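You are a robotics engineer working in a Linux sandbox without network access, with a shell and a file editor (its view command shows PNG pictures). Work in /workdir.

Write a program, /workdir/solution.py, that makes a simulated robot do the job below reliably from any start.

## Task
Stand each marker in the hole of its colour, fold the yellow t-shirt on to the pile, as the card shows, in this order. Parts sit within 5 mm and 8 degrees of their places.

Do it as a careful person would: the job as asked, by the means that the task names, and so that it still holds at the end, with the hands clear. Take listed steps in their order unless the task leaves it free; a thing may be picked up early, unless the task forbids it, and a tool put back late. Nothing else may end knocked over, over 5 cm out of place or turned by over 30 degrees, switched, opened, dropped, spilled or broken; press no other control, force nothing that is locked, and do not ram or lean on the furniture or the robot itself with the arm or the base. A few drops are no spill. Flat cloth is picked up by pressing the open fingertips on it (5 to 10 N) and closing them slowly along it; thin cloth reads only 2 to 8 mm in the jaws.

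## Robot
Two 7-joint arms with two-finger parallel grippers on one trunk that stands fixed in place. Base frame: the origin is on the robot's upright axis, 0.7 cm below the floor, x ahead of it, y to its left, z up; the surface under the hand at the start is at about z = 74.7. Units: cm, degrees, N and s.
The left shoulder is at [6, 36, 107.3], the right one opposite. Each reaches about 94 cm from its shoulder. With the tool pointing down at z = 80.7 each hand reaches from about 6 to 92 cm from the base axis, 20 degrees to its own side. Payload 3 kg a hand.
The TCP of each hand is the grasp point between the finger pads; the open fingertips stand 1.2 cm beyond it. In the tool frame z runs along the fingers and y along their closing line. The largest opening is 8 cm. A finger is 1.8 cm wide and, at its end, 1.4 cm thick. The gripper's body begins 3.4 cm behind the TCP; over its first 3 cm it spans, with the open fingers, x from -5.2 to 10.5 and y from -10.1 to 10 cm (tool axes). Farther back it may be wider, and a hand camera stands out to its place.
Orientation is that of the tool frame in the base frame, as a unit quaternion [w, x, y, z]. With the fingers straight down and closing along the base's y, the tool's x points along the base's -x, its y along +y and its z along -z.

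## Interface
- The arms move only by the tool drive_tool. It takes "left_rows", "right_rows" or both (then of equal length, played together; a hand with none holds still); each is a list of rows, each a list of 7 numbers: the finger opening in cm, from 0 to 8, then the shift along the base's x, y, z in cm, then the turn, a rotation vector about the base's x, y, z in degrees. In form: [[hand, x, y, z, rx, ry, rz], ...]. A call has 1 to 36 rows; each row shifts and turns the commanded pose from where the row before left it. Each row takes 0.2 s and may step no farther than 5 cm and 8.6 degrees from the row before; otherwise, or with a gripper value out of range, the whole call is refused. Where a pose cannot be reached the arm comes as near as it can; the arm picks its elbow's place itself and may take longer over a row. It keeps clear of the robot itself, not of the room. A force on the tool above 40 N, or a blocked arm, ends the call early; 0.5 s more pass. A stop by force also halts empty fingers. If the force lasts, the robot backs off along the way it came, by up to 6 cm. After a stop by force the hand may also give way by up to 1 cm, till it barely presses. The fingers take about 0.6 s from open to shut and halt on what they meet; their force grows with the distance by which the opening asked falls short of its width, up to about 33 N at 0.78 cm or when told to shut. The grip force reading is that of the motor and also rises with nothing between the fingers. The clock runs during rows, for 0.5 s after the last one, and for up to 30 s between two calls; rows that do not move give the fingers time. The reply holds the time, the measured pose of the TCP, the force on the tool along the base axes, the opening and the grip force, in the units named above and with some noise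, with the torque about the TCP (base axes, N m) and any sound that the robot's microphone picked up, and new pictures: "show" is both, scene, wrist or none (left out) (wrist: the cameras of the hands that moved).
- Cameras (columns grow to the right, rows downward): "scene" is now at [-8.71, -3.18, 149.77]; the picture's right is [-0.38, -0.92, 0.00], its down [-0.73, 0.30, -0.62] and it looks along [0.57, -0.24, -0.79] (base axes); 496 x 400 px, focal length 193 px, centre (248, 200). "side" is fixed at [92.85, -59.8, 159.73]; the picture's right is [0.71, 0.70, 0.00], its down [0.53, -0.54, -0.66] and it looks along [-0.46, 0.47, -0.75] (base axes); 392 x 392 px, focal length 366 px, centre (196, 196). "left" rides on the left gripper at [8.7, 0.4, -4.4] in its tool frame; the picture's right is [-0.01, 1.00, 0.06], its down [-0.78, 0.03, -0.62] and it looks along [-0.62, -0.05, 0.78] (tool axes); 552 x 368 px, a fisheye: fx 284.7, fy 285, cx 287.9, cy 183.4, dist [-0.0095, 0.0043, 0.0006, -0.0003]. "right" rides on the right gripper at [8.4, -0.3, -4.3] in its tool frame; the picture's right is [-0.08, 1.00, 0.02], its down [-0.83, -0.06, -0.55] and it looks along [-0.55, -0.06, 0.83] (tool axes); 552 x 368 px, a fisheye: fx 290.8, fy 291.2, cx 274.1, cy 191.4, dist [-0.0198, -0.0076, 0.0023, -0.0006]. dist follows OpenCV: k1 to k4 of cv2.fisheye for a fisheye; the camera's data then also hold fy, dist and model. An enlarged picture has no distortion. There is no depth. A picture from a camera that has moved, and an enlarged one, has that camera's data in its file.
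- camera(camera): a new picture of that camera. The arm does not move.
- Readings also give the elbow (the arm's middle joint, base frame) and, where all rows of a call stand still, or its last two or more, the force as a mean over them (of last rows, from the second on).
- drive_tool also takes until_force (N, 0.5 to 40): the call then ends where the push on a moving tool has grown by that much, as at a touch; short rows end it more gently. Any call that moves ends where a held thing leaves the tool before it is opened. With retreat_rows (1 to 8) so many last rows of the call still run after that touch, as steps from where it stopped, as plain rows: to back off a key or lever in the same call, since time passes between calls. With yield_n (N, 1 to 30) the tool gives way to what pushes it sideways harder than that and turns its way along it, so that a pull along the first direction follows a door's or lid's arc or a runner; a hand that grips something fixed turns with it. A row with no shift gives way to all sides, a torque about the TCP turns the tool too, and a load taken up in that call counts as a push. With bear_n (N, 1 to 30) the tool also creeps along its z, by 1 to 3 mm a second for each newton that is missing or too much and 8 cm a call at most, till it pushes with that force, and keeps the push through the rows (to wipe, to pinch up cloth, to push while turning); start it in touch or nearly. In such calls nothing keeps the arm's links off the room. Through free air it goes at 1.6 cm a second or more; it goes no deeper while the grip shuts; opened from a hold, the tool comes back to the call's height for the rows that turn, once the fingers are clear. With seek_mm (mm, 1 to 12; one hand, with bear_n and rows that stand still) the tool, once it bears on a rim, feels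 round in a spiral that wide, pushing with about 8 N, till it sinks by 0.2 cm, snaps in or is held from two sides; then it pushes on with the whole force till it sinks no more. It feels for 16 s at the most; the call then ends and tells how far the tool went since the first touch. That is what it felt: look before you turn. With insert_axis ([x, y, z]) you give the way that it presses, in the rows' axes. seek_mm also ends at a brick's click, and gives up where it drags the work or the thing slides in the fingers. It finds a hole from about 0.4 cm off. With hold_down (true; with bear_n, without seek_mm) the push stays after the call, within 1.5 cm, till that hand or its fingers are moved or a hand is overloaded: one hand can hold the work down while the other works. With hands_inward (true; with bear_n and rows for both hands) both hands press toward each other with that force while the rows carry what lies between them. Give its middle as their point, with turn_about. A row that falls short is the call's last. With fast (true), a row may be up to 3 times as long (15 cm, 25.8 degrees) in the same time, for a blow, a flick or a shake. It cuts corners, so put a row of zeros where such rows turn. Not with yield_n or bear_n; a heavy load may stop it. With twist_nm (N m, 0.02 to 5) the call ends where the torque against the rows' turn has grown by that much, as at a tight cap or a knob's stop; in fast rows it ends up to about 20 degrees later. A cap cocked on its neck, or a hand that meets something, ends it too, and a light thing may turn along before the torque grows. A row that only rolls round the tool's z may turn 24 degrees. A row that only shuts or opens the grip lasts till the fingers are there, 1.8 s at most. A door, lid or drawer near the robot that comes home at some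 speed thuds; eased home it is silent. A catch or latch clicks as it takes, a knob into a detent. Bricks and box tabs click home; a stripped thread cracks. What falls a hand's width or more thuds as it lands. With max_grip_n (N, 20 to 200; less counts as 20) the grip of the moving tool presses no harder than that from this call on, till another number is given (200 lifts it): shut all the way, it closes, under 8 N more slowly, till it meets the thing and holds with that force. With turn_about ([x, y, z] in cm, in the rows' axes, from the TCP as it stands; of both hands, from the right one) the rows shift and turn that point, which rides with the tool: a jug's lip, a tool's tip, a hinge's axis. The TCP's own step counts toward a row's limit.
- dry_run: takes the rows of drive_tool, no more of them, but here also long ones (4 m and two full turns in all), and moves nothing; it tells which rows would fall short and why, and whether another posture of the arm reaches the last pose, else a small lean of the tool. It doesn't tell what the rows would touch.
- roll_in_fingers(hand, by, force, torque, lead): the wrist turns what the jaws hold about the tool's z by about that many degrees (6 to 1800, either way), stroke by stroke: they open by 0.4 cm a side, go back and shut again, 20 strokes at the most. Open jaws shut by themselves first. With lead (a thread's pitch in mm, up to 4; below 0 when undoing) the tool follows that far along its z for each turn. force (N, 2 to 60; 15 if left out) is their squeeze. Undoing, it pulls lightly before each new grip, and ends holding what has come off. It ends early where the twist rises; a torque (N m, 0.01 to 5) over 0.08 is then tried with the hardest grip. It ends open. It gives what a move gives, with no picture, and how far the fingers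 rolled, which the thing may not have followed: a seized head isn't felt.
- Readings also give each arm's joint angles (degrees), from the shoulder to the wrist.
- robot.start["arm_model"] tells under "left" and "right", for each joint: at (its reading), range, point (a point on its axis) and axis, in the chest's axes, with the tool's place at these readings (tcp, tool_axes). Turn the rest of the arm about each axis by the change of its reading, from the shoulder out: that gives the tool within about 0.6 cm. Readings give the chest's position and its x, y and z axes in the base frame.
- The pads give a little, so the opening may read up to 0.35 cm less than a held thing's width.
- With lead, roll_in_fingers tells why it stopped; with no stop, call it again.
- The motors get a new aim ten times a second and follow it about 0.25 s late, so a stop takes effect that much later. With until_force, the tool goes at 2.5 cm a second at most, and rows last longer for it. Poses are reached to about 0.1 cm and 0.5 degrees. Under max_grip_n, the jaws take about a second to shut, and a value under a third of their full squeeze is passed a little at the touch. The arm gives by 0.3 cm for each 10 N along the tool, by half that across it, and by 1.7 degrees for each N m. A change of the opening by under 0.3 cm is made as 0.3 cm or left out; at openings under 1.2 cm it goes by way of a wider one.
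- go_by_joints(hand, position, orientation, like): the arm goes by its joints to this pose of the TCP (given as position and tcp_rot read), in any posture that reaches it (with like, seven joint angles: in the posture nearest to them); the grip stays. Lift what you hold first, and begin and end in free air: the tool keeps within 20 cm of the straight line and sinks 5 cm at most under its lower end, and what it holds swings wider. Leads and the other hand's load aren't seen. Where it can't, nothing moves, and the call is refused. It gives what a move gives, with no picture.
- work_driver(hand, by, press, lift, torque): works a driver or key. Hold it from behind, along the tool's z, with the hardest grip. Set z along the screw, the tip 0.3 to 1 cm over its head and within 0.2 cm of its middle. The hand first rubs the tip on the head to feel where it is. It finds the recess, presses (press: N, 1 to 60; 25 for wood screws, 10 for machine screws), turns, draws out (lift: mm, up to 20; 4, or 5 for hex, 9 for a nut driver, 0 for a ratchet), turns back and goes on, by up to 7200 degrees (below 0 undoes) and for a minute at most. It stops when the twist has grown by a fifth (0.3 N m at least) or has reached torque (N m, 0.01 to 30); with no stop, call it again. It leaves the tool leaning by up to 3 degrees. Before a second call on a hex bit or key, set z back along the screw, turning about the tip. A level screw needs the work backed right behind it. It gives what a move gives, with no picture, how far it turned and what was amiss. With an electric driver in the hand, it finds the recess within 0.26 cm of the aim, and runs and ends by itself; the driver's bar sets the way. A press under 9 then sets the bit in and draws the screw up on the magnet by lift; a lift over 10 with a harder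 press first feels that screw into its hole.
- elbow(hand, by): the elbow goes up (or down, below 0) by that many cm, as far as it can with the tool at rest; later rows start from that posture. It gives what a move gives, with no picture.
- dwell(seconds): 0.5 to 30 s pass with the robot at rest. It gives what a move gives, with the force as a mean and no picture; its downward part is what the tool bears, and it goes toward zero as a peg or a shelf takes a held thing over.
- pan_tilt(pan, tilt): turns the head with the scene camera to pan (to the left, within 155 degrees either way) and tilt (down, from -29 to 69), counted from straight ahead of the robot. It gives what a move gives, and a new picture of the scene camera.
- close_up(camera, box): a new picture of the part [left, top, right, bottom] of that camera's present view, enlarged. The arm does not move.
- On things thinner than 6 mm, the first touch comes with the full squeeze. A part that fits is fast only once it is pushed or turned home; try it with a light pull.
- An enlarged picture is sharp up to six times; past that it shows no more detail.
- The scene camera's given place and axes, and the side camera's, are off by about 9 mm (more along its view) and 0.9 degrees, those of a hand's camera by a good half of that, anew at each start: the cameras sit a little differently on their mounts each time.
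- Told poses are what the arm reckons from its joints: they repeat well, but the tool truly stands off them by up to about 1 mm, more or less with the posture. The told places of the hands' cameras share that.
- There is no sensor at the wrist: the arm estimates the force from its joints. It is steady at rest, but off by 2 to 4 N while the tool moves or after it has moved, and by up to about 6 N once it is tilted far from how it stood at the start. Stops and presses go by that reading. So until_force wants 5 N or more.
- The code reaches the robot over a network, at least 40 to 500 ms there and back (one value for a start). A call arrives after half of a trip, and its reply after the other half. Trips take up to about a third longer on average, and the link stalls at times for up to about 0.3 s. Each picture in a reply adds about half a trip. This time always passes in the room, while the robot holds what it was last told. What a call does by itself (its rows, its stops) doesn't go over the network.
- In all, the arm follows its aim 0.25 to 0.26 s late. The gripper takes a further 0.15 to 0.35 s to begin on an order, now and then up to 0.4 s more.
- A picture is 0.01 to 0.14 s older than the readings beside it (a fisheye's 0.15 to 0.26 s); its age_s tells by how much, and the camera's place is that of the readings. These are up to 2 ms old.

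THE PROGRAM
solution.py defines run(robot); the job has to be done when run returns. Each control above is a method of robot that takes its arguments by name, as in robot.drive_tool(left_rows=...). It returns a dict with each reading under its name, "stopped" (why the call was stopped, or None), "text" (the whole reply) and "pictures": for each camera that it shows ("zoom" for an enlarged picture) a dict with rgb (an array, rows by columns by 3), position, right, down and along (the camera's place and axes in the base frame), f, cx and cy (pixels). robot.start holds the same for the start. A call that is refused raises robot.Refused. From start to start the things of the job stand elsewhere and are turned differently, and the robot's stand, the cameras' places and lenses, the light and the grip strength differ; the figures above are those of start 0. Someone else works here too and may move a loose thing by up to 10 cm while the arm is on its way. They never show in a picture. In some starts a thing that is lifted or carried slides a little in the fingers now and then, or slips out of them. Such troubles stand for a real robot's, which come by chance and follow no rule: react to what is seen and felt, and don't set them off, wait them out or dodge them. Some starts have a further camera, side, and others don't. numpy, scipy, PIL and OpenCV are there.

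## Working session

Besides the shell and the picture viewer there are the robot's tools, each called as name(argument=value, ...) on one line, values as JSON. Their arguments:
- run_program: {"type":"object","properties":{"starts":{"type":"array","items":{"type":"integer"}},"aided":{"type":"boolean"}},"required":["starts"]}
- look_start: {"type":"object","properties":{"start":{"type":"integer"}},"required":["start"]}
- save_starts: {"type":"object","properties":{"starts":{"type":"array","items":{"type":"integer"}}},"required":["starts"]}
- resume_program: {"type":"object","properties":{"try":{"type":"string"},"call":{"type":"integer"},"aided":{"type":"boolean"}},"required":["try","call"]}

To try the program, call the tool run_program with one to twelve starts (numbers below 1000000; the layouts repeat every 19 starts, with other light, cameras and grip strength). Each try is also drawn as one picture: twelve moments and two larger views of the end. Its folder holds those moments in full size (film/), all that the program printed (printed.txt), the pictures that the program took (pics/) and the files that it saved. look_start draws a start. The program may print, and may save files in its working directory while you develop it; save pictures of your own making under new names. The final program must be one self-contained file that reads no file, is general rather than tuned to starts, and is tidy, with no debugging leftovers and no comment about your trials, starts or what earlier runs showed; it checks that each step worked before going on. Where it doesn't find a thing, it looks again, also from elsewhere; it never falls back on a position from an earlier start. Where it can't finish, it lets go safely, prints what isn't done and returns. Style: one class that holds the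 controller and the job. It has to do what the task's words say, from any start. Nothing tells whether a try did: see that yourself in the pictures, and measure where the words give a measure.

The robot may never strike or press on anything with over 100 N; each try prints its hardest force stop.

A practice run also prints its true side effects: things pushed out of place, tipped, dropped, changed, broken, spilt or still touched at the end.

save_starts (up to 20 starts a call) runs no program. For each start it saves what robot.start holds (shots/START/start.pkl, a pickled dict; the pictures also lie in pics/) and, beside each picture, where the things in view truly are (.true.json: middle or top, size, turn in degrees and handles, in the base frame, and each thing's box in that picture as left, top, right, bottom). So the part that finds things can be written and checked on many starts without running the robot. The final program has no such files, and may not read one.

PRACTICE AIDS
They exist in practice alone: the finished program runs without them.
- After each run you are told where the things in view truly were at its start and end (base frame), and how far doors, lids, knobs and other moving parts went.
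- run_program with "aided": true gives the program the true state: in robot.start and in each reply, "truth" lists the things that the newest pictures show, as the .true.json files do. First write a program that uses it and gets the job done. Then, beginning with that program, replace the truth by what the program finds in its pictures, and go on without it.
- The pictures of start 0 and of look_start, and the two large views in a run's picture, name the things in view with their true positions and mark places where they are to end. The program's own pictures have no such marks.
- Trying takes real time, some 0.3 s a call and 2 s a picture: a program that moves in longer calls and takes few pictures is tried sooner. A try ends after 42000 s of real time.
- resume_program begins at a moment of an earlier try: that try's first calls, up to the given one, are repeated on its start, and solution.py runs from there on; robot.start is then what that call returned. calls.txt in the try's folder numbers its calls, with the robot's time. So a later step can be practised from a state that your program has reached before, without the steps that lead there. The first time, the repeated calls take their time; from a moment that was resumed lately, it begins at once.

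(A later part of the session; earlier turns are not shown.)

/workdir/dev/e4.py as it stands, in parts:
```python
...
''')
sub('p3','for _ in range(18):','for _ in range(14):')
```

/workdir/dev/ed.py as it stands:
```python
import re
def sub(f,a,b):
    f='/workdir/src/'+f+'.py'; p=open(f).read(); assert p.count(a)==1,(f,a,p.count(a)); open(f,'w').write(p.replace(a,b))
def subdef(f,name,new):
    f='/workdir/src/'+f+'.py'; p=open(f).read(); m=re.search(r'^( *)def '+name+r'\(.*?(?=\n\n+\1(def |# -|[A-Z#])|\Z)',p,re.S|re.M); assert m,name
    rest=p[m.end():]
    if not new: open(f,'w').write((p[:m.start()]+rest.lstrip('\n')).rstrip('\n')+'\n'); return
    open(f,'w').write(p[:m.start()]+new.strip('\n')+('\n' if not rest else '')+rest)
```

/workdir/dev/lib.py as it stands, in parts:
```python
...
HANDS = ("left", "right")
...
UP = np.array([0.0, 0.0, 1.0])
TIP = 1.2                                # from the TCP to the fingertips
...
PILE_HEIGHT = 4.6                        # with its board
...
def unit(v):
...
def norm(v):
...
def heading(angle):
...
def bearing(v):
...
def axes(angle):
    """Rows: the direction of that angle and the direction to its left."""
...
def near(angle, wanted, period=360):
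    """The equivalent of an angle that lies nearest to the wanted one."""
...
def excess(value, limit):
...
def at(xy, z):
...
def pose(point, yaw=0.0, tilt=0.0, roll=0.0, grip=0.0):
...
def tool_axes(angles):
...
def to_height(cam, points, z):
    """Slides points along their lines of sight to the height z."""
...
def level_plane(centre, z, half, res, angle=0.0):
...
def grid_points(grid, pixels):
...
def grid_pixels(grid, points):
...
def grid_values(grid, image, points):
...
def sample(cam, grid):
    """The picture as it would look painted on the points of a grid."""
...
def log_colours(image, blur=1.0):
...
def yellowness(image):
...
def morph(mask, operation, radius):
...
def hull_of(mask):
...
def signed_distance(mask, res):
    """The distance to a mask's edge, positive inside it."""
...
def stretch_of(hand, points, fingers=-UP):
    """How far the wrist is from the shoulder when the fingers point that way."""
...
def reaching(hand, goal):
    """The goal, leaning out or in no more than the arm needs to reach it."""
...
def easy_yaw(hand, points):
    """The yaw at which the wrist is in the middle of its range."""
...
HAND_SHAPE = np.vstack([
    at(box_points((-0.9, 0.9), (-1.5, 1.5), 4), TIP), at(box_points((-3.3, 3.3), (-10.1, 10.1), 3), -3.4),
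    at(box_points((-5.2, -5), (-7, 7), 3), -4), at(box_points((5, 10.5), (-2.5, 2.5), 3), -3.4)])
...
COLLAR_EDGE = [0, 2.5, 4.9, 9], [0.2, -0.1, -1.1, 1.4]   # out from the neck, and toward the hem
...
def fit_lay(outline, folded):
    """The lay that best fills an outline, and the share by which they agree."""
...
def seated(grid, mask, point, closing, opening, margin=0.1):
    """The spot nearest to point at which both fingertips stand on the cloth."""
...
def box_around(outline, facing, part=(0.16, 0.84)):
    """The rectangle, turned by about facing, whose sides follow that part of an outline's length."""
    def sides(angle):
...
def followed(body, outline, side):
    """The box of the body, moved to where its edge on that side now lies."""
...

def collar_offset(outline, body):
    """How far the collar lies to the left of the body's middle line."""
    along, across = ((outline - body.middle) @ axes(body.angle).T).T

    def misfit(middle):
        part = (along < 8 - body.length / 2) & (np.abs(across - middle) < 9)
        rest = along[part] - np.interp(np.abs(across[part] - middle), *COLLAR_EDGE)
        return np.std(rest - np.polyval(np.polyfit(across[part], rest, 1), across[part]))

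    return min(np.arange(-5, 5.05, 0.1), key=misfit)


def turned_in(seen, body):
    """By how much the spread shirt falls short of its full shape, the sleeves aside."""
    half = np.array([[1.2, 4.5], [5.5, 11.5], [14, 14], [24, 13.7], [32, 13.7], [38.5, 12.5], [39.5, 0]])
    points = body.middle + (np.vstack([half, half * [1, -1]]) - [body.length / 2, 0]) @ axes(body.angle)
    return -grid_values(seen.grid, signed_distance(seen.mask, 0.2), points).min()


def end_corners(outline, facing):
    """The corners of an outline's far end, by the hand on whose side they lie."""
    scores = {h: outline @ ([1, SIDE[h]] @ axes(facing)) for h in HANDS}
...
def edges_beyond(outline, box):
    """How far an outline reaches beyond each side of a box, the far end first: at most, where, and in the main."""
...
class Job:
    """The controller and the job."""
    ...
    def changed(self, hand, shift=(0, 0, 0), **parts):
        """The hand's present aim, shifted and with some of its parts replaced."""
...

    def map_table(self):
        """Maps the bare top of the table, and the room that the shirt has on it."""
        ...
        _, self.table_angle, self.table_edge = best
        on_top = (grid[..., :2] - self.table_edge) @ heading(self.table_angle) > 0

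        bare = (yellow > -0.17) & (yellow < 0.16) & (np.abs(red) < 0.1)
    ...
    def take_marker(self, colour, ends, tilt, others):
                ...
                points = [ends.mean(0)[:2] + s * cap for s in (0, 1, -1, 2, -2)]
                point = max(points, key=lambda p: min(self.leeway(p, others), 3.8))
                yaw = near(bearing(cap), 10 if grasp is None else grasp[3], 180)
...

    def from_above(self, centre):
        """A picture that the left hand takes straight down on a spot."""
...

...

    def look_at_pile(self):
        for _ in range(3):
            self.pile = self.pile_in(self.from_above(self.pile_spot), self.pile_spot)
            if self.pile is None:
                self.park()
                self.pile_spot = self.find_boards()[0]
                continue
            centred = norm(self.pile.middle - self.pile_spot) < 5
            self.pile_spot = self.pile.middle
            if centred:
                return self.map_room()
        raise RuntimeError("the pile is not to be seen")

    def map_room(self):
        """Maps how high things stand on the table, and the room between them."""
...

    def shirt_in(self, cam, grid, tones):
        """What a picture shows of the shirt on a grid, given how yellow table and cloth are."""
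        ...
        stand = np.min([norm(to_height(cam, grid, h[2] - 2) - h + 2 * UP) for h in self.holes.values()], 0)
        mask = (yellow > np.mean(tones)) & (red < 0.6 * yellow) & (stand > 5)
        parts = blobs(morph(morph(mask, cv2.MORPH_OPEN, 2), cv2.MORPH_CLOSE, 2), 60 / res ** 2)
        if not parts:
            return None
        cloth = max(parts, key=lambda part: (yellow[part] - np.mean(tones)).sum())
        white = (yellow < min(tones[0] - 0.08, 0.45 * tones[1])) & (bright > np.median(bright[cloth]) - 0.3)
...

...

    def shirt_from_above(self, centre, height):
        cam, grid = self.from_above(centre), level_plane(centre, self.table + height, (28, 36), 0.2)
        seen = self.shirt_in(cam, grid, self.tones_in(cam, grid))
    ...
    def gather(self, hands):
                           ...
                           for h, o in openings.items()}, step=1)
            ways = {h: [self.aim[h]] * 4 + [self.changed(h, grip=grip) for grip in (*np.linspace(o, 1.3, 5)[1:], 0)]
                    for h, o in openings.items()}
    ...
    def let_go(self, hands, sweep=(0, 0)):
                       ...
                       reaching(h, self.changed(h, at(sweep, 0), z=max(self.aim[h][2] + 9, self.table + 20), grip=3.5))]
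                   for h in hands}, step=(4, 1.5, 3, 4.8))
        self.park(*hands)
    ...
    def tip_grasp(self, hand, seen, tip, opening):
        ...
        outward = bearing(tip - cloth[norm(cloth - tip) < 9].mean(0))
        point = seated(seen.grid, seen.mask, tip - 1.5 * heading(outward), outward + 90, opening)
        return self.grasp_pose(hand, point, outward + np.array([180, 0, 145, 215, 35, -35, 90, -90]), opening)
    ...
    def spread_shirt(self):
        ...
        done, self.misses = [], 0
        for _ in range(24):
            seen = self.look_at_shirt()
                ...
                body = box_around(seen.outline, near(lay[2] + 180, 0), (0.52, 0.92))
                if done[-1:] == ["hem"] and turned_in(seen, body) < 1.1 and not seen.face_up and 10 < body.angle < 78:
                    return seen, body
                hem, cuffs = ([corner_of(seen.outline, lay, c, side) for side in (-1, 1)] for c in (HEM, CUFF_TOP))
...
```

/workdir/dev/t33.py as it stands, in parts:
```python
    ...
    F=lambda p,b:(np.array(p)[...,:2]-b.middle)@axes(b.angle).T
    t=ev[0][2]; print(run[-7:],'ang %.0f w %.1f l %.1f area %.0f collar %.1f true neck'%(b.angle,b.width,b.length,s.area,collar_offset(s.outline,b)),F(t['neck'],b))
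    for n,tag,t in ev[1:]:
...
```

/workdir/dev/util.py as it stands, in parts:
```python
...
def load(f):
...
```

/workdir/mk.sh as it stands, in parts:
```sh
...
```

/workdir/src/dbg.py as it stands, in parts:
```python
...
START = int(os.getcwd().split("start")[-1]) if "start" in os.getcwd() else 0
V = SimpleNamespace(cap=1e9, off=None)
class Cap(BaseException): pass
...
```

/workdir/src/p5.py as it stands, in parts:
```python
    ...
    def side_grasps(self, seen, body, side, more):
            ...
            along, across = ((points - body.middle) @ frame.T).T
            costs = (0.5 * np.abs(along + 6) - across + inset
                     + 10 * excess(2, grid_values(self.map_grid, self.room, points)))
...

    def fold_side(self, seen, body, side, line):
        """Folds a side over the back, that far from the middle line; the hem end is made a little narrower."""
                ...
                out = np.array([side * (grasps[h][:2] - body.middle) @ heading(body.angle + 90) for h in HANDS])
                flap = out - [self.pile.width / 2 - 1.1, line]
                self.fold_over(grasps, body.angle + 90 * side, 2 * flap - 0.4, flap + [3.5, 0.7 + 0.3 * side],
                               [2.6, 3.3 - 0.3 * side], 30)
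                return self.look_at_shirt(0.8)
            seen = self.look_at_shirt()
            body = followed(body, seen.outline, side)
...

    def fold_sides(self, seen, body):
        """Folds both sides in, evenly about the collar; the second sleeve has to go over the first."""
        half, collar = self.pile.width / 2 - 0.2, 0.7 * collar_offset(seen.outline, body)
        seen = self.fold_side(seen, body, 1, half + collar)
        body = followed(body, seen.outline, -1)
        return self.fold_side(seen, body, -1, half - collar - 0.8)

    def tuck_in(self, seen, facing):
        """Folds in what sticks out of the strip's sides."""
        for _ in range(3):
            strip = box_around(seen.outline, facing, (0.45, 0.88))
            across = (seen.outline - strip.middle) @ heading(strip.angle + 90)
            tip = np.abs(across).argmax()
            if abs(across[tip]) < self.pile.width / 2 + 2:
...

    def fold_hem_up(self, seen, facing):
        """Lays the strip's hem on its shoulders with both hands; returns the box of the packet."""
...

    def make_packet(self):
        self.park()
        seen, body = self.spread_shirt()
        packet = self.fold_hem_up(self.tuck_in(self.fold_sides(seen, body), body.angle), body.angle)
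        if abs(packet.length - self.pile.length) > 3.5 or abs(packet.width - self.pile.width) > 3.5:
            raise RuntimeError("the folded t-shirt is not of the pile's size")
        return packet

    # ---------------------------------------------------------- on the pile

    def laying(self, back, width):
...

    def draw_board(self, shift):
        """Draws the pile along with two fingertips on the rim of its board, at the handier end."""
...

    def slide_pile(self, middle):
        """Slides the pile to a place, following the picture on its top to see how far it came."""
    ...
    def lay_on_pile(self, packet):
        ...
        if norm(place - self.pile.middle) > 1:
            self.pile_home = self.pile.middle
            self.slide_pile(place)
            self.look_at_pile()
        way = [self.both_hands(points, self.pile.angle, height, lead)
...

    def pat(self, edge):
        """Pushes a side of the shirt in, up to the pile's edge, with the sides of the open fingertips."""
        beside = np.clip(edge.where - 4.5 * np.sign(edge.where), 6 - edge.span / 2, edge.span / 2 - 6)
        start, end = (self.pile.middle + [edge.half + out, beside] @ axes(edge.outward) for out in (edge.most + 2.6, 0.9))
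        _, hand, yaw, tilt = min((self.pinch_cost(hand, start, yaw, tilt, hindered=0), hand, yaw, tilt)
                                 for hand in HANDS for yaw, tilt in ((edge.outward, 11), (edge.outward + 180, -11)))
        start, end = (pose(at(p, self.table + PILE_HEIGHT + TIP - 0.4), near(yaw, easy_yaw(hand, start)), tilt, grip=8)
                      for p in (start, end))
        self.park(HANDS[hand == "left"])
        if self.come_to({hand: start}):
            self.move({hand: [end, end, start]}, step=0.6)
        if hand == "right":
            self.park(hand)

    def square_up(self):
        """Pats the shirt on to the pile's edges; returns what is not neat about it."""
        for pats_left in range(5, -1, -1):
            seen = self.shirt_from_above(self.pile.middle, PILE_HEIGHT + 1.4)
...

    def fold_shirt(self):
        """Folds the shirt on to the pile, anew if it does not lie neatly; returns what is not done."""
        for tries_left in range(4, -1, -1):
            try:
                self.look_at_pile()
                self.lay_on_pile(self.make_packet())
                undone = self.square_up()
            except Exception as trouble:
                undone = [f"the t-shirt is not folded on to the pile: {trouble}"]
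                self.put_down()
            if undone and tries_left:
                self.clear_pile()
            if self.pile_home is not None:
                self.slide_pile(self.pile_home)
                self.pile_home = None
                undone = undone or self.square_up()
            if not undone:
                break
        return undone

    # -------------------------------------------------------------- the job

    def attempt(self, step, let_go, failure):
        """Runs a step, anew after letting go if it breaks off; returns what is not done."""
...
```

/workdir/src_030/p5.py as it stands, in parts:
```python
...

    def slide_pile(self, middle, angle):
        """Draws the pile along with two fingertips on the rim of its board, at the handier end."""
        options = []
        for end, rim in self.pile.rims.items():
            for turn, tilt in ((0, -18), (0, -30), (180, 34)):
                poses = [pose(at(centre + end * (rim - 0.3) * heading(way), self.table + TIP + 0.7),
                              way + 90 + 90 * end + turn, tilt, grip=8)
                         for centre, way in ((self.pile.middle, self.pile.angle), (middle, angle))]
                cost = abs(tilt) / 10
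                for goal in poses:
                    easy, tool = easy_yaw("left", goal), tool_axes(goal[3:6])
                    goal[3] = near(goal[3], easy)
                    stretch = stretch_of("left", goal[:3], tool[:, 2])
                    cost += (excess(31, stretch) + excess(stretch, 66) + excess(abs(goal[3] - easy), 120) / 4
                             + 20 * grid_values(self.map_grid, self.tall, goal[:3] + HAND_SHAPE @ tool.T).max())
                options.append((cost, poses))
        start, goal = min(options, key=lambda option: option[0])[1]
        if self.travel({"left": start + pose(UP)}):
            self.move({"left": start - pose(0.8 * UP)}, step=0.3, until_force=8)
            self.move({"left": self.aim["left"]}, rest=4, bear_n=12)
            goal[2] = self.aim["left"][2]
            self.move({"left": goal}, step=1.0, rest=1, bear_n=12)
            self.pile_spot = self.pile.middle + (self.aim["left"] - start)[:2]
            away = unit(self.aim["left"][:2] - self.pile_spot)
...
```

```bash
cd /workdir/dev; python3 - <<'EOF'
from util import *
r='../runs/026_start45'; P=pics(r); j=job_of(r); print(j.table,j.holes)
ks=[k for k in P if 'right' in P[k] and k>25][:6]; print(ks)
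sheet([load(P[k])['rgb'] for k in ks],3,labels=ks)
EOF
grep -E "^#(3[0-9]|4[4-8]|5[5-8]) " ../runs/026_start45/log.txt | cut -c1-200; grep -E "^ *(31|32|35|44|46) " ../runs/026_start45/calls.txt | cut -c1-400
```

```text
74.52 {'red': array([ 57.14605934, -25.92178952,  79.40305841]), 'green': array([ 58.52512151, -34.93074955,  79.40305841]), 'blue': array([ 57.99260994, -30.41033047,  79.40305841])}
[30, 43, 54, 64, 75, 86]
#30 t=48.4 real=44 camera hand_picture<hand_picture<take_marker 
#31 t=50.1 real=45 drive_tool take_marker<shift_marker<stand_markers r[54.28, -30.71, 80.31] F[-14.7, 4.1, 32.3] gap2.55 q[-10, 21, 14, 140, -16, 18, 89] 
#32 t=51.1 real=46 drive_tool trim<take_marker<shift_marker r[54.43, -30.78, 79.98] F[-0.7, -0.4, -2.5] gap2.66 q[-10, 21, 14, 140, -15, 18, 89] STOP stopped in row 2 (right hand): the force on the to
#33 t=52.1 real=47 drive_tool trim<take_marker<shift_marker r[54.12, -30.99, 79.39] F[-0.9, 0.1, 0.2] gap2.66 q[-10, 22, 14, 139, -15, 19, 88] 
#34 t=53.2 real=48 drive_tool trim<take_marker<shift_marker r[54.22, -31.01, 79.02] F[-1.6, 0.6, 0.7] gap2.66 q[-9, 23, 13, 138, -16, 20, 89] 
#35 t=55.2 real=49 drive_tool take_marker<shift_marker<stand_markers r[54.26, -30.96, 77.17] F[-0.7, 0.0, 0.9] gap2.66 q[-8, 26, 11, 138, -17, 17, 90] STOP stopped in row 6 (right hand): the force on 
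#36 t=56.1 real=50 drive_tool take_marker<shift_marker<stand_markers r[54.24, -30.96, 77.29] F[-0.8, 0.1, 0.4] gap2.66 q[-8, 26, 11, 138, -17, 18, 90] 
#37 t=57.7 real=52 drive_tool take_marker<shift_marker<stand_markers r[54.36, -30.92, 77.78] F[-2.4, 0.9, 11.7] gap0.3 q[-8, 25, 12, 138, -16, 18, 89] STOP stopped in row 4 (right hand): the force on 
#38 t=61.2 real=54 drive_tool take_marker<shift_marker<stand_markers r[54.22, -30.97, 82.28] F[-0.6, 0.1, -0.2] gap2.77 q[-11, 18, 15, 140, -12, 24, 86] 
#39 t=64.5 real=57 drive_tool travel<park<look_at_markers r[29.77, -48.08, 119.52] F[-1.2, 0.3, 0.7] gap7.99 q[-10, -55, -10, 145, -9, 90, -16] 
#44 t=71.1 real=63 drive_tool take_marker<shift_marker<stand_markers r[54.27, -31.11, 78.69] F[-1.0, -0.1, -1.1] gap2.55 q[-7, 23, 11, 138, -14, 20, 88] 
#45 t=72.1 real=63 drive_tool trim<take_marker<shift_marker r[54.43, -30.94, 79.1] F[-0.3, 1.3, -0.8] gap2.55 q[-8, 23, 12, 139, -13, 19, 87] 
#46 t=74.1 real=65 drive_tool take_marker<shift_marker<stand_markers r[54.42, -31.02, 77.12] F[-2.8, 0.5, 1.0] gap2.55 q[-6, 26, 10, 138, -14, 17, 88] STOP stopped in row 6 (right hand): the force on 
#47 t=75.0 real=65 drive_tool take_marker<shift_marker<stand_markers r[54.42, -30.98, 77.32] F[-2.2, 0.6, -0.1] gap2.55 q[-6, 26, 10, 138, -14, 17, 88] 
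#48 t=77.1 real=67 drive_tool take_marker<shift_marker<stand_markers r[54.42, -30.93, 77.79] F[-0.7, 0.9, 1.1] gap0.0 q[-7, 25, 10, 138, -14, 17, 88] STOP stopped in row 7 (right hand): the held thing
#55 t=89.5 real=77 drive_tool take_marker<shift_marker<stand_markers r[54.38, -31.02, 79.13] F[-0.5, 0.3, -0.2] gap2.63 q[-6, 23, 10, 139, -12, 19, 86] 
#56 t=91.6 real=79 drive_tool take_marker<shift_marker<stand_markers r[54.41, -30.96, 77.11] F[-1.1, 0.2, 1.1] gap2.63 q[-5, 26, 9, 138, -13, 17, 87] STOP stopped in row 6 (right hand): the force on t
#57 t=92.5 real=80 drive_tool take_marker<shift_marker<stand_markers r[54.41, -31.0, 77.33] F[-0.8, -0.6, 0.2] gap2.63 q[-5, 26, 9, 138, -13, 17, 87] 
#58 t=94.7 real=84 drive_tool take_marker<shift_marker<stand_markers r[54.51, -30.99, 77.84] F[-0.6, 0.8, 0.1] gap0.0 q[-5, 25, 9, 138, -12, 17, 87] STOP stopped in row 6 (right hand): the held thing 
31 50.1 s drive_tool
32 51.1 s drive_tool
35 55.2 s drive_tool
44 71.1 s drive_tool
46 74.1 s drive_tool
```

View /workdir/tmp/a.png

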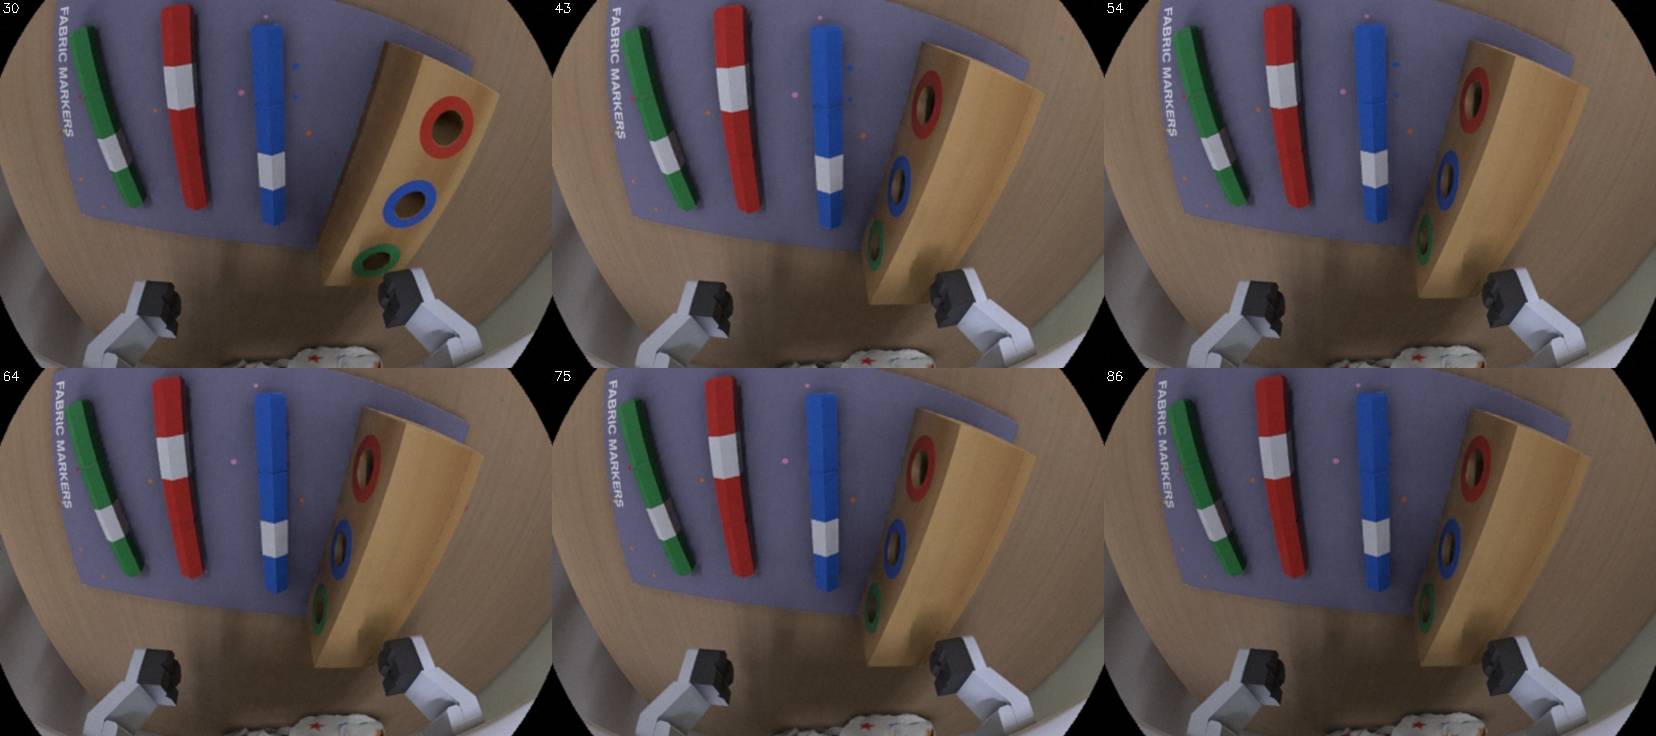

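```bash
cd /workdir; rm -rf src_031; cp -r src src_031; cd dev; python3 - <<'EOF'
from ed import *
# --- parking
subdef('p2','park','''
    def lift(self, hand):
        return self.aim[hand][2] > self.table + 16 or self.move(
            {hand: reaching(hand, self.changed(hand, z=self.table + 20))}, skips=1)

    def park(self, *hands):
        """Takes hands out of the head camera's sight; one that is hemmed in goes last."""
        goals = {h: self.parked(h) for h in hands or HANDS}
        goals = {h: g for h, g in goals.items() if norm(g - self.aim[h]) > 1}
        if goals:
            self.travel(goals, skips=0)
        hemmed_in = [h for h in goals if not self.lift(h)]
        for hand in sorted(goals, key=hemmed_in.count):
            self.lift(hand)
            twist = (np.abs(self.now[hand + "_joint angles"])[[0, 2, 4]] * [1, 3, 1]).max()
            if (twist > 45 or not self.is_at(hand, goals[hand])) and not self.unwind(hand, goals[hand]):
                self.travel({hand: goals[hand]})
''')
sub('p2','''        on_top = (grid[..., :2] - self.table_edge) @ heading(self.table_angle) > 0
''','''        on_top = self.inland(grid) > 0
''')
sub('p2','''    def map_table(self):''','''    def inland(self, points):
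        """How far points lie beyond the table's near edge."""
        return (points[..., :2] - self.table_edge) @ heading(self.table_angle)

    def map_table(self):''')
# --- markers
sub('p3','''key=lambda p: min(self.leeway(p, others), 3.8))''','''key=lambda p: min(self.leeway(p, others), self.leeway(p, [self.row()]) - 2.2, 3.8))''')
# --- seeing
subdef('p4','from_above','''
    def from_above(self, centre, hand="left", yaw=0, distance=36):
        """A picture that a hand takes straight down on a spot."""
        goal = {hand: reaching(hand, self.viewpoint(at(centre, self.table + 4), distance, yaw, 27))}
        if not self.travel(goal, rest=3):
            self.park()
            self.travel(goal, rest=3)
        cam = self.hand_picture(hand)
        self.park("right")
        return cam
''')
subdef('p4','look_at_pile','''
    def look_at_pile(self):
        for _ in range(3):
            pile = self.pile_in(self.from_above(self.pile_spot), self.pile_spot)
            if pile is None:
                self.park()
                self.pile_spot = self.find_boards()[0]
                continue
            centred = norm(pile.middle - self.pile_spot) < 5
            self.pile, self.pile_spot = pile, pile.middle
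            if centred:
                return self.map_room()
        raise RuntimeError("the pile is not to be seen")
''')
sub('p4','def shirt_in(self, cam, grid, tones):','def shirt_in(self, cam, grid, tones, share=0.5):')
sub('p4','''        mask = (yellow > np.mean(tones)) & (red < 0.6 * yellow) & (stand > 5)
''','''        level, inland = tones[0] + share * (tones[1] - tones[0]), self.inland(to_height(cam, grid, self.table))
        mask = (yellow > level) & (red < 0.6 * yellow) & (stand > 5)
        mask &= (inland > 0) | ((inland > -5) & (bright > np.percentile(bright, 80) - 0.6))
''')
sub('p4','(yellow[part] - np.mean(tones)).sum()','(yellow[part] - level).sum()')
subdef('p4','shirt_from_above','''
    def shirt_from_above(self, centre, height, *view):
        cam, grid = self.from_above(centre, *view), level_plane(centre, self.table + height, (28, 36), 0.2)
        seen = self.shirt_in(cam, grid, self.tones_in(cam, grid), 0.58)
        if seen is None:
            raise RuntimeError("the t-shirt is not where it was laid")
        return seen
''')
sub('p4','''            ways = {h: [self.aim[h]] * 4 + [''','''            drop = max(self.aim[h][2] - self.table - TIP - grid_values(self.map_grid, self.heights, [self.aim[h]])[0]
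                       for h in openings)
            rest = int(np.clip(3.2 + 3 * drop, 4, 14))
            ways = {h: [self.aim[h]] * rest + [''')
sub('p4','''step=(4, 1.5, 3, 4.8))''','''step=(4, 1.5, 3, 4.8), skips=1)''')
sub('p4','''point = seated(seen.grid, seen.mask, tip''','''point = seated(seen.grid, seen.mask & (self.inland(seen.grid) > 0), tip''')
sub('p4','''                if done[-1:] == ["hem"] and turned_in(seen, body) < 1.1 and not seen.face_up and 10 < body.angle < 78:
''','''                flat = turned_in(seen, body) < 1.1 and abs(collar_offset(seen.outline, body)) < 2.8
                if done[-1:] == ["hem"] and flat and not seen.face_up and 10 < body.angle < 78:
''')
sub('p4','for _ in range(24):','for _ in range(18):')
# --- shape
subdef('p1','collar_offset','''
def collar_offset(outline, body):
    """How far the collar lies to the left of the body's middle line."""
    along, across = ((outline - body.middle) @ axes(body.angle).T).T
    beside = np.arange(-7.5, 7.6, 0.2)

    def misfit(middle):
        edge = np.where(np.abs(across - middle - beside[:, None]) < 0.2, along, 0).min(1)
        rest = edge - np.interp(np.abs(beside), *COLLAR_EDGE)
        return np.std(rest - np.polyval(np.polyfit(beside, rest, 2), beside))

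    return min(np.arange(-5, 5.05, 0.1), key=misfit)


def waist(outline, box, along):
    """The middle of an outline, that far along a box."""
    ahead, across = ((outline - box.middle) @ axes(box.angle).T).T
    part = across[np.abs(ahead - along) < 4]
    middle = (np.median(part[part > part.mean()]) + np.median(part[part < part.mean()])) / 2
    return box.middle + [along, middle] @ axes(box.angle)
''')
EOF
cd ..; ./mk.sh </dev/null; cd dev; cat > t36.py <<'EOF'
from util import *; from lib import *
np.set_printoptions(precision=1,suppress=True,linewidth=220)
for run in sys.argv[1:]:
    try: L=looks(run); k=[i for i,e in enumerate(L) if e[1]=='fold_side']
    except Exception: continue
    if len(k)<2: continue
    j,s=seen_at(run,L[k[0]-1][0]); lay,_=fit_lay(s.outline,False); b=box_around(s.outline,near(lay[2]+180,0),(.52,.92))
    F=lambda p,b:(np.array(p)[...,:2]-b.middle)@axes(b.angle).T
    out=[collar_offset(s.outline,b),F(L[k[0]-1][2]['neck'],b)[1]]
    j,s=seen_at(run,L[k[-1]][0],.5,j); st=box_around(s.outline,b.angle)
    out+=[collar_offset(s.outline,st),F(L[k[-1]][2]['neck'],st)[1]]
    print(run[-11:],np.array(out))
EOF
python3 t36.py ../runs/03[01]_*
```

```text
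030_start69 [1.6 1.5 0.9 1.2]
030_start70 [-1.2 -0.4  0.6  1. ]
030_start72 [0.6 0.5 2.4 2.1]
030_start76 [-0.5 -0.  -0.7 -0.7]
030_start78 [-1.1 -1.1  0.5  0.6]
031_start82 [-1.3 -0.9 -0.   0.3]
031_start84 [-2.4 -2.4 -0.5 -0.6]
031_start85 [-0.   0.2  1.2  1.3]
031_start87 [ 0.6  0.9 -0.3 -0.2]
031_start88 [-1.2 -0.9  0.8  1.1]
031_start90 [-1.3 -1.1  1.2  1.2]
031_start92 [ 5.  -3.8  1.4  1.7]
031_start93 [ 3.6 -0.4 -0.1 -0.2]
031_start98 [-1.3  0.  -0.8  6.3]
031_start99 [-2.3 -2.1  0.5  0.7]
```

```bash
cd /workdir/dev; python3 - <<'EOF'
from ed import *
sub('p1','np.polyfit(beside, rest, 2)','np.polyfit(beside, rest, 1)')
EOF
cd ..; ./mk.sh </dev/null; cd dev; python3 t36.py ../runs/03[01]_* ../runs/029_*
```

```text
030_start69 [1.6 1.5 0.9 1.2]
030_start70 [-1.2 -0.4  0.6  1. ]
030_start72 [0.6 0.5 2.4 2.1]
030_start76 [-0.4 -0.  -0.7 -0.7]
030_start78 [-1.1 -1.1  0.5  0.6]
031_start82 [-1.3 -0.9 -0.   0.3]
031_start84 [-2.3 -2.4 -0.6 -0.6]
031_start85 [-0.2  0.2  1.2  1.3]
031_start87 [ 0.6  0.9 -0.3 -0.2]
031_start88 [-1.2 -0.9  0.8  1.1]
031_start90 [-1.3 -1.1  1.4  1.2]
031_start92 [-4.6 -3.8  1.8  1.7]
031_start93 [ 1.2 -0.4  0.2 -0.2]
031_start98 [-5.   0.  -1.1  6.3]
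031_start99 [-2.2 -2.1  0.5  0.7]
029_start59 [-5.   0.1 -0.7  6.4]
029_start60 [-0.7 -0.3 -3.3  6.7]
029_start63 [-0.8 -0.   2.   2.3]
```

```bash
cd /workdir/dev; cat > t37.py <<'EOF'
from util import *; from lib import *
ims=[];lab=[]
for run in ['031_start93','031_start98','029_start59','031_start82','031_start96','031_start96','031_start90','030_start70']:
    run='../runs/'+run; L=looks(run); k=[i for i,e in enumerate(L) if e[1]=='fold_side']
    n=L[k[0]-1][0] if k else L[-1-len(ims)%2*3][0]
    j,s=seen_at(run,n); im=sample(s.cam,s.grid)
    for p in grid_pixels(s.grid, s.outline[::2]).round().astype(int): im[p[1], p[0]] = 255
    im[np.abs(j.inland(s.grid))<.1]=(255,0,0); ims.append(im); lab.append(run[-7:]+' %d'%n)
sheet(ims,4,labels=lab)
EOF
python3 t37.py
```

```text
(no output)
```

View /workdir/tmp/a.png

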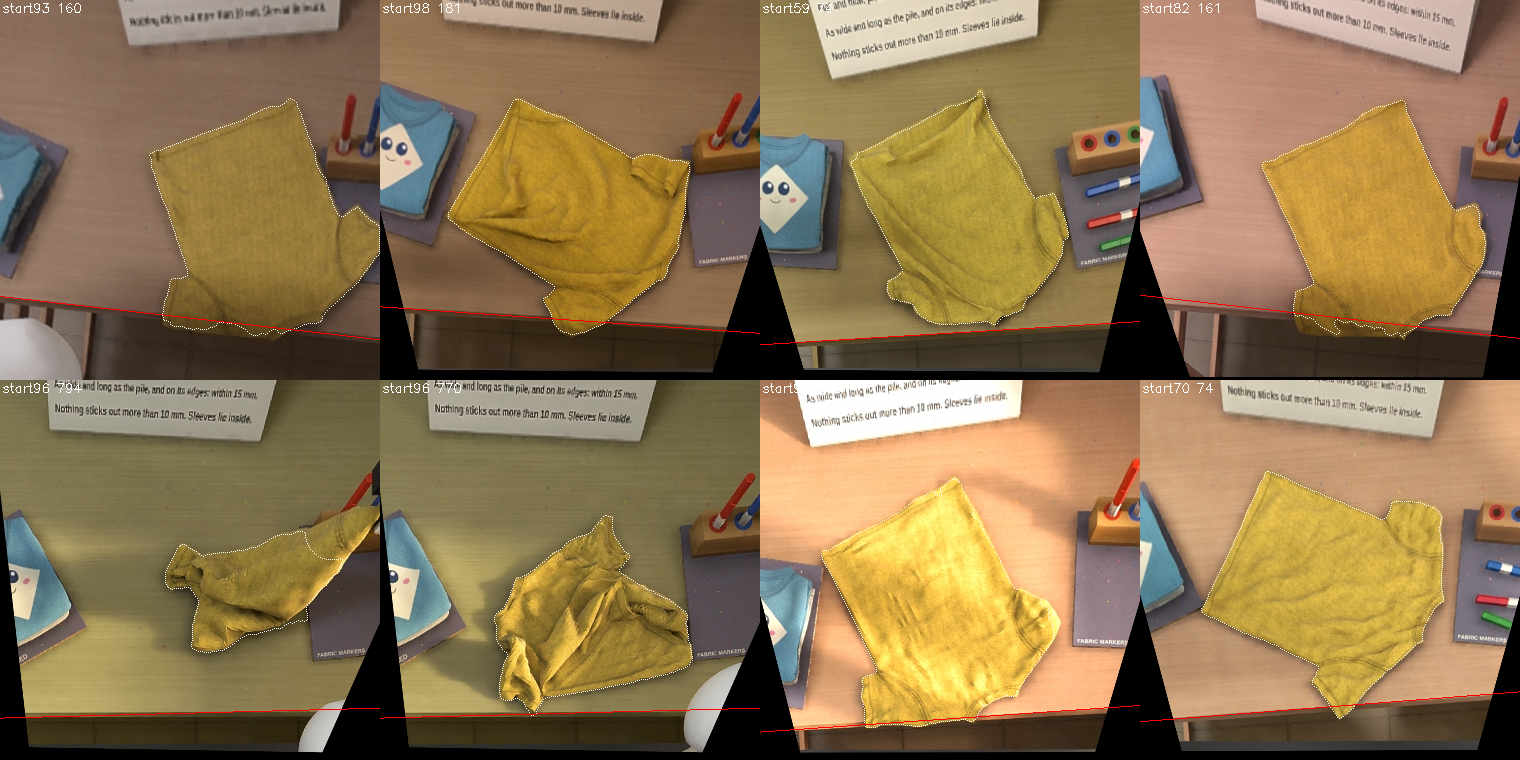

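```bash
cd /workdir/dev; python3 - <<'EOF'
from util import *; from lib import *
for run in ['031_start93','031_start98','031_start82','031_start96','031_start90','030_start70','029_start59','031_start84','031_start92']:
    run='../runs/'+run; L=looks(run); k=[i for i,e in enumerate(L) if e[1]=='fold_side']
    n=L[k[0]-1][0] if k else L[-4][0]
    j,s=seen_at(run,n); im=sample(s.cam,s.grid); (y,r),b=yellowness(im),log_colours(im)[0]; i=j.inland(s.grid)
    m=(y>np.mean(j.tones))&(r<.6*y)&(i<0)&(i>-5); hull=morph(hull_of(s.mask),cv2.MORPH_DILATE,6)
    f=lambda m:np.percentile(b[m]-np.percentile(b,80),[2,20,50,80,98]).round(2) if m.any() else None
    print(run[-7:],(m&hull).sum(),f(m&hull),(m&~hull).sum(),f(m&~hull))
EOF
python3 - <<'EOF'
from ed import *
sub('p4','np.percentile(bright, 80) - 0.6','np.percentile(bright, 80) - 0.85')
sub('p1','''    """How far the collar lies to the left of the body's middle line."""''','''    """How far the collar lies to the left of the body's middle line, and by how much its shape is off."""''')
sub('p1','''    return min(np.arange(-5, 5.05, 0.1), key=misfit)''','''    offset = min(np.arange(-5, 5.05, 0.1), key=misfit)
    return offset, misfit(offset)''')
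EOF
cd ..; ./mk.sh </dev/null; cd dev; sed -i 's/\[collar_offset/[*collar_offset/g; s/precision=1/precision=2/; s/print(run\[-11:\],np.array(out))/print(run[-11:],np.array(out),round(ti,1))/; s/^    j,s=seen_at(run,L\[k\[-1\]\]/    ti=turned_in(s,b); j,s=seen_at(run,L[k[-1]]/' t36.py; python3 t36.py ../runs/03[01]_* ../runs/02[89]_*
```

```text
start93 1821 [-1.07 -0.81 -0.62 -0.49 -0.4 ] 31 [-1.13 -1.12 -1.1  -1.06 -0.96]
start98 622 [-0.98 -0.55 -0.29 -0.1  -0.02] 0 None
start82 1908 [-1.11 -0.79 -0.62 -0.47 -0.36] 145 [-1.06 -0.94 -0.86 -0.78 -0.66]
start96 192 [-1.1  -1.02 -0.7  -0.59 -0.49] 6173 [-1.26 -1.15 -1.04 -0.93 -0.59]
start90 530 [-1.05 -0.72 -0.38 -0.22 -0.11] 1 [-1.32 -1.32 -1.32 -1.32 -1.32]
start70 215 [-0.8  -0.36 -0.14 -0.04  0.02] 0 None
start59 0 None 19 [-1.27 -1.26 -1.19 -1.11 -1.09]
start84 486 [-0.73 -0.44 -0.16  0.02  0.08] 278 [-0.72 -0.61 -0.58 -0.55 -0.51]
start92 0 None 0 None
030_start69 [1.4  0.2  1.41 1.   0.2  1.29] -0.4
030_start70 [-1.1   0.19 -0.39  0.5   0.11  0.87] 0.2
030_start72 [0.6  0.24 0.55 2.4  0.14 2.11] -0.7
030_start76 [-0.4   0.33 -0.01 -0.7   0.24 -0.66] 0.4
030_start78 [-1.1   0.12 -1.02  0.5   0.22  0.59] 0.0
031_start82 [-1.3   0.13 -0.92  0.1   0.2   0.33] -0.2
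031_start84 [-2.2   0.46 -2.26 -0.6   0.34 -0.61] 0.0
031_start85 [-0.4   0.26  0.01  1.3   0.24  1.59] -0.7
031_start87 [ 0.4   0.12  0.72 -0.4   0.19 -0.29] -0.7
031_start88 [-1.4   0.17 -0.98  1.    0.19  1.23] 0.0
031_start90 [-1.2   0.19 -1.18  1.5   0.33  1.28] 0.3
031_start92 [-4.6   0.36 -3.8   1.8   0.37  1.72] 1.0
031_start93 [-0.5   0.3  -0.4  -0.1   0.48 -0.2 ] -0.9
031_start98 [-5.    0.52  0.01 -1.2   0.43  6.29] -0.1
031_start99 [-2.3   0.21 -2.08  0.5   0.12  0.65] 0.1
029_start59 [-5.    0.6   0.05 -0.7   0.41  6.38] 0.3
029_start60 [-0.7   0.36 -0.3  -3.3   0.29  6.74] -0.5
029_start63 [-0.7   0.25  0.09  2.1   0.17  2.34] -0.7
```

```bash
cd /workdir/dev; python3 - <<'EOF'
from ed import *
sub('p1','''    """How far the collar lies to the left of the body's middle line, and by how much its shape is off."""''','''    """How far the collar lies to the left of the body's middle line."""''')
sub('p1','''    offset = min(np.arange(-5, 5.05, 0.1), key=misfit)
    return offset, misfit(offset)''','''    return min(np.arange(-5, 5.05, 0.1), key=misfit)''')
sub('p4','''        level, inland = tones[0] + share * (tones[1] - tones[0]), self.inland(to_height(cam, grid, self.table))
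''','''        level, on_table = tones[0] + share * (tones[1] - tones[0]), self.inland(to_height(cam, grid, self.table)) > 0
''')
sub('p4','''        mask &= (inland > 0) | ((inland > -5) & (bright > np.percentile(bright, 80) - 0.85))
''','''        overhang = signed_distance(morph(mask & on_table, cv2.MORPH_OPEN, 5), res) > -5
        mask &= on_table | (overhang & (bright > np.percentile(bright, 80) - 0.88))
''')
sub('p5','self.pile.width / 2 - 1.1, line]','self.pile.width / 2 - 0.6, line]')
sub('p5','''    def fold_side(self, seen, body, side, line):''','''    def fold_side(self, seen, body, side, line):''')
sub('p5','''                self.fold_over(grasps, body.angle + 90 * side, 2 * flap - 0.4, flap + [3.5, 0.7 + 0.3 * side],
                               [2.6, 3.3 - 0.3 * side], 30)
                return self.look_at_shirt(0.8)
''','''                return self.fold_over(grasps, body.angle + 90 * side, 2 * flap - 0.4, flap + [3.5, 0.7 + 0.3 * side],
                                      [2.6, 3.3 - 0.3 * side], 30)
''')
sub('p5','0.5 * np.abs(along + 6) - across','V.pull * np.abs(along + V.sleeve) - across')
subdef('p5','fold_sides','''
    def fold_sides(self, seen, body):
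        """Folds both sides in, evenly about the collar; the second sleeve has to go over the first."""
        half, collar = self.pile.width / 2 - 0.2, 0.8 * collar_offset(seen.outline, body)
        self.fold_side(seen, body, 1, half + collar)
        seen = self.look_at_shirt(0.8)
        self.fold_side(seen, followed(body, seen.outline, -1), -1, half - collar - 0.8)

    def look_at_strip(self, strip):
        """The shirt with its sides folded in, and its box; the sleeves stand too high for the head camera's slant."""
        seen = self.shirt_from_above(strip.middle, 1.2, "right", strip.angle - 90, 46)
        return seen, box_around(seen.outline, strip.angle)
''')
subdef('p5','tuck_in','''
    def tuck_in(self, strip):
        """Folds in what sticks out of the strip's sides."""
        for tucks_left in range(3, -1, -1):
            seen, strip = self.look_at_strip(strip)
            collar = strip.middle + [-strip.length / 2, collar_offset(seen.outline, strip)] @ axes(strip.angle)
            spine = bearing(waist(seen.outline, strip, 6) - collar)
            across = (seen.outline - collar) @ heading(spine + 90)
            tip = np.abs(across).argmax()
            beyond = max(abs(across[tip]) - self.pile.width / 2 - 0.4, np.ptp(across) - self.pile.width)
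            if beyond < 1.8 or not tucks_left:
                break
            outward = spine + 90 * np.sign(across[tip])
            options = [(*self.grasp_pose(hand, seen.outline[tip] - 1.2 * heading(outward),
                                         outward + np.array([90, -90, 60, -60, 120, -120]), 3.6), hand) for hand in HANDS]
            _, grasp, hand = min(options, key=lambda option: option[0])
            if self.pinch({hand: grasp}):
                travel = abs(across[tip]) - 4.5
                try:
                    self.fold_over({hand: grasp}, outward, travel, travel / 2 + 2, 3.2, 25)
                except RuntimeError:
                    self.let_go([hand])
        if beyond > 3.5 or strip.length < 38:
            raise RuntimeError("the sides of the t-shirt are not folded in")
        return seen, strip
''')
subdef('p5','fold_hem_up','''
    def fold_hem_up(self, seen, strip):
        """Lays the strip's hem on its shoulders with both hands; returns the box of the packet."""
        for misses in range(3):
            frame = axes(strip.angle)
            corners = {h: strip.middle + [strip.length / 2, (corner - strip.middle) @ frame[1]] @ frame
                       for h, corner in end_corners(seen.outline, strip.angle).items()}
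            grasps = self.corner_grasps(seen, corners, 3.8 + 0.6 * misses, 1.2 + 0.6 * misses)
            if self.pinch(grasps):
                points, shoulders = np.array([grasps[h][:2] for h in HANDS]), waist(seen.outline, strip, -11)
                flap = (points - strip.middle) @ frame[0] + strip.length / 2 - self.pile.length
                self.fold_over(grasps, bearing(points.mean(0) - shoulders), 2 * flap, flap - 2, 3.2, 15)
                return box_around(self.shirt_from_above(shoulders, 1.5).outline, strip.angle)
            seen, strip = self.look_at_strip(strip)
        raise RuntimeError("the hem could not be pinched")
''')
subdef('p5','make_packet','''
    def make_packet(self):
        self.park()
        seen, body = self.spread_shirt()
        self.fold_sides(seen, body)
        packet = self.fold_hem_up(*self.tuck_in(body))
        if abs(packet.length - self.pile.length) > 3.5 or abs(packet.width - self.pile.width) > 3:
            raise RuntimeError("the folded t-shirt is not of the pile's size")
        return packet
''')
subdef('p5','draw_board','''
    def draw_board(self, middle, angle):
        """Draws the pile to a place with two fingertips on the rim of its board, at the far end if that is within reach."""
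        options = []
        for end, rim in self.pile.rims.items():
            for turn, tilt, cost in ((0, -18, 0), (0, -12, 1), (0, -6, 2.5), (180, 34, 2)):
                yaw = near(angle + 90 + 90 * end + turn, easy_yaw("left", middle))
                poses = [pose(at(m + end * (rim - 0.5) * heading(a), self.table + TIP + 0.6), yaw + a - angle, tilt, grip=8)
                         for m, a in ((self.pile.middle, self.pile.angle), (middle, angle))]
                for goal in poses:
                    tool = tool_axes(goal[3:6])
                    stretch = stretch_of("left", goal[:3], tool[:, 2])
                    cost += (excess(34, stretch) / 2 + 2 * excess(stretch, 67.5) + excess(abs(goal[3] - easy_yaw("left", goal)), 145)
                             + 20 * grid_values(self.map_grid, self.tall, goal[:3] + HAND_SHAPE @ tool.T).max())
                options.append((cost - 2 * end, poses))
        start, goal = min(options, key=lambda option: option[0])[1]
        if self.come_to({"left": start + pose(0.9 * UP)}):
            self.move({"left": start - pose(0.7 * UP)}, step=0.12, until_force=8)
            self.move({"left": self.changed("left", -0.4 * UP)}, step=0.08)
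            goal[2] = self.aim["left"][2]
            self.move({"left": [self.aim["left"]] * 2 + [goal]}, step=1.0, rest=1, bear_n=18)
            away = unit(start[:2] - self.pile.middle)
            self.move({"left": [self.changed("left", 0.8 * UP), self.changed("left", at(1.5 * away, 7))]}, step=1.5)
''')
subdef('p5','slide_pile','''
    def slide_pile(self, middle, angle):
        """Slides the pile to a place, following the picture on its top; returns whether it came near."""
        def view(cam, centre, half, angle):
            grid = level_plane(centre, self.table + PILE_HEIGHT + 1, (half, half), 0.2, angle)
            return grid, np.dstack(yellowness(sample(cam, grid)))

        for _ in range(4):
            way = norm(middle - self.pile.middle)
            if way < 2 and abs(angle - self.pile.angle) < 8:
                break
            top = view(self.from_above(self.pile.middle), self.pile.middle, 12, self.pile.angle)[1]
            self.draw_board(middle, angle)
            cam, matches = self.from_above(middle), []
            for turn in angle + np.arange(-40, 41, 2):
                grid, after = view(cam, middle, 20 + way, turn)
                _, score, _, corner = cv2.minMaxLoc(cv2.matchTemplate(after, top, cv2.TM_CCOEFF_NORMED))
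                matches.append((score, turn, grid_points(grid, np.add(corner, len(top) / 2))[:2]))
            _, self.pile.angle, self.pile.middle = max(matches, key=lambda match: match[0])
            self.pile_spot = self.pile.middle
        self.map_room()
        return norm(middle - self.pile.middle) < 4 and abs(angle - self.pile.angle) < 20
''')
sub('p5','''            self.pile_home = self.pile.middle
            self.slide_pile(place)
''','''            self.pile_home = self.pile_home or (self.pile.middle, self.pile.angle)
            self.slide_pile(place, self.pile.angle)
''')
subdef('p5','pat','''
    def pat(self, edge):
        """Pushes a side of the shirt in, a little past the pile's edge, with the sides of the open fingertips."""
        beside = np.clip(edge.where - 4.5 * np.sign(edge.where), 6 - edge.span / 2, edge.span / 2 - 6)
        points = [at(self.pile.middle + [edge.half + out, beside] @ axes(edge.outward), self.table + PILE_HEIGHT + TIP + up)
                  for out, up in ((edge.most + 2.6, -0.4), (1.0, -0.4), (-0.3, 0.1))]
        cost, hand, yaw, tilt = min((self.pinch_cost(hand, points[0], yaw, tilt, hindered=0), hand, yaw, tilt)
                                    for hand in HANDS for yaw, tilt in ((edge.outward, 11), (edge.outward + 180, -11)))
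        start, *push = (pose(p, near(yaw, easy_yaw(hand, points[0])), tilt, grip=8) for p in points)
        self.park(HANDS[hand == "left"])
        done = cost < 12 and self.come_to({hand: start}) and self.move({hand: push + push[::-1] + [start]}, step=0.6)
        self.park("right")
        return done
''')
subdef('p5','square_up','''
    def square_up(self, slack):
        """Pats the shirt on to the pile's edges; returns what is not neat about it, allowing that much more."""
        for pats_left in range(3, -1, -1):
            seen = self.shirt_from_above(self.pile.middle, PILE_HEIGHT + 1.4)
            collar, left, fold, right = edges = edges_beyond(seen.outline, self.pile)
            edge = max(edges if collar.most > 1.6 else edges[1:], key=lambda e: e.most)
            if not (pats_left and 1.2 < edge.most < 4):
                break
            self.pat(edge)
        box = box_around(seen.outline, self.pile.angle)
        picture = (seen.grid[seen.picture][:, :2] - box.middle) @ heading(box.angle + 90)
        flaws = {
            "does not show its picture in the middle": not seen.face_up or abs(picture.mean()) > 1.7 + slack,
            "is not of the pile's size": max(abs(collar.most + fold.most), abs(left.most + right.most)) > 1.9 + slack,
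            "is not on the pile's edges": max(abs(e.most) for e in edges) > 1.8 + slack,
            "is not square": abs(box.angle - self.pile.angle) > 7 or seen.area < 0.86 * box.length * box.width,
            "has a part that sticks out": max(e.most - e.main for e in edges_beyond(seen.outline, box)[1:]) > 1.25 + slack / 2}
        return [f"the t-shirt {flaw}" for flaw, found in flaws.items() if found]
''')
sub('p5','''        done = cost < 12 and self.come_to({hand: start}) and self.move({hand: push + push[::-1] + [start]}, step=0.6)
        self.park("right")
        return done
''','''        if cost < 12 and self.come_to({hand: start}):
            self.move({hand: push + push[::-1] + [start]}, step=0.6)
        self.park("right")
''')
subdef('p5','fold_shirt','''
    def fold_shirt(self):
        """Folds the shirt on to the pile, anew if it does not lie neatly; returns what is not done."""
        for tries_left in range(5, -1, -1):
            slack = 0.5 - 0.1 * tries_left
            try:
                self.look_at_pile()
                self.lay_on_pile(self.make_packet())
                undone = self.square_up(slack)
            except Exception as trouble:
                undone = [f"the t-shirt is not folded on to the pile: {trouble}"]
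                self.put_down()
            if undone and tries_left:
                self.clear_pile()
            if self.pile_home:
                if self.slide_pile(*self.pile_home):
                    self.pile_home = None
                if not undone and (undone := self.square_up(0.5)) and tries_left:
                    self.clear_pile()
            if not undone:
                break
        return undone + ["the pile is not back in its place"] * bool(self.pile_home)
''')
# debug
sub('dbg','V = SimpleNamespace(cap=1e9, off=None)','V = SimpleNamespace(cap=1e9, off=None, pull=0.5, sleeve=6)')
sub('dbg','''    def shirt_from_above(self, centre, height):
        s = Job.shirt_from_above(self, centre, height)''','''    def shirt_from_above(self, centre, height, *a):
        s = Job.shirt_from_above(self, centre, height, *a)''')
sub('dbg','''    def square_up(self):
        r = Job.square_up(self); log("FLAWS", r); return r
''','''    def square_up(self, slack):
        r = Job.square_up(self, slack); log("FLAWS", r); return r

    def slide_pile(self, *a):
        r = Job.slide_pile(self, *a); log("SLID", r, a, self.pile.middle, self.pile.angle); return r

    def draw_board(self, *a):
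        log("DRAW", a, self.pile.middle, self.pile.angle, self.robot.thing("shirt board")); return Job.draw_board(self, *a)
''')
EOF
cd ..; sed -n '/def fold_shirt/,/the job$/p' src/p5.py | head -5
```

```text
    def fold_shirt(self):
        """Folds the shirt on to the pile, anew if it does not lie neatly; returns what is not done."""
        for tries_left in range(5, -1, -1):
            slack = 0.5 - 0.1 * tries_left
            try:
```

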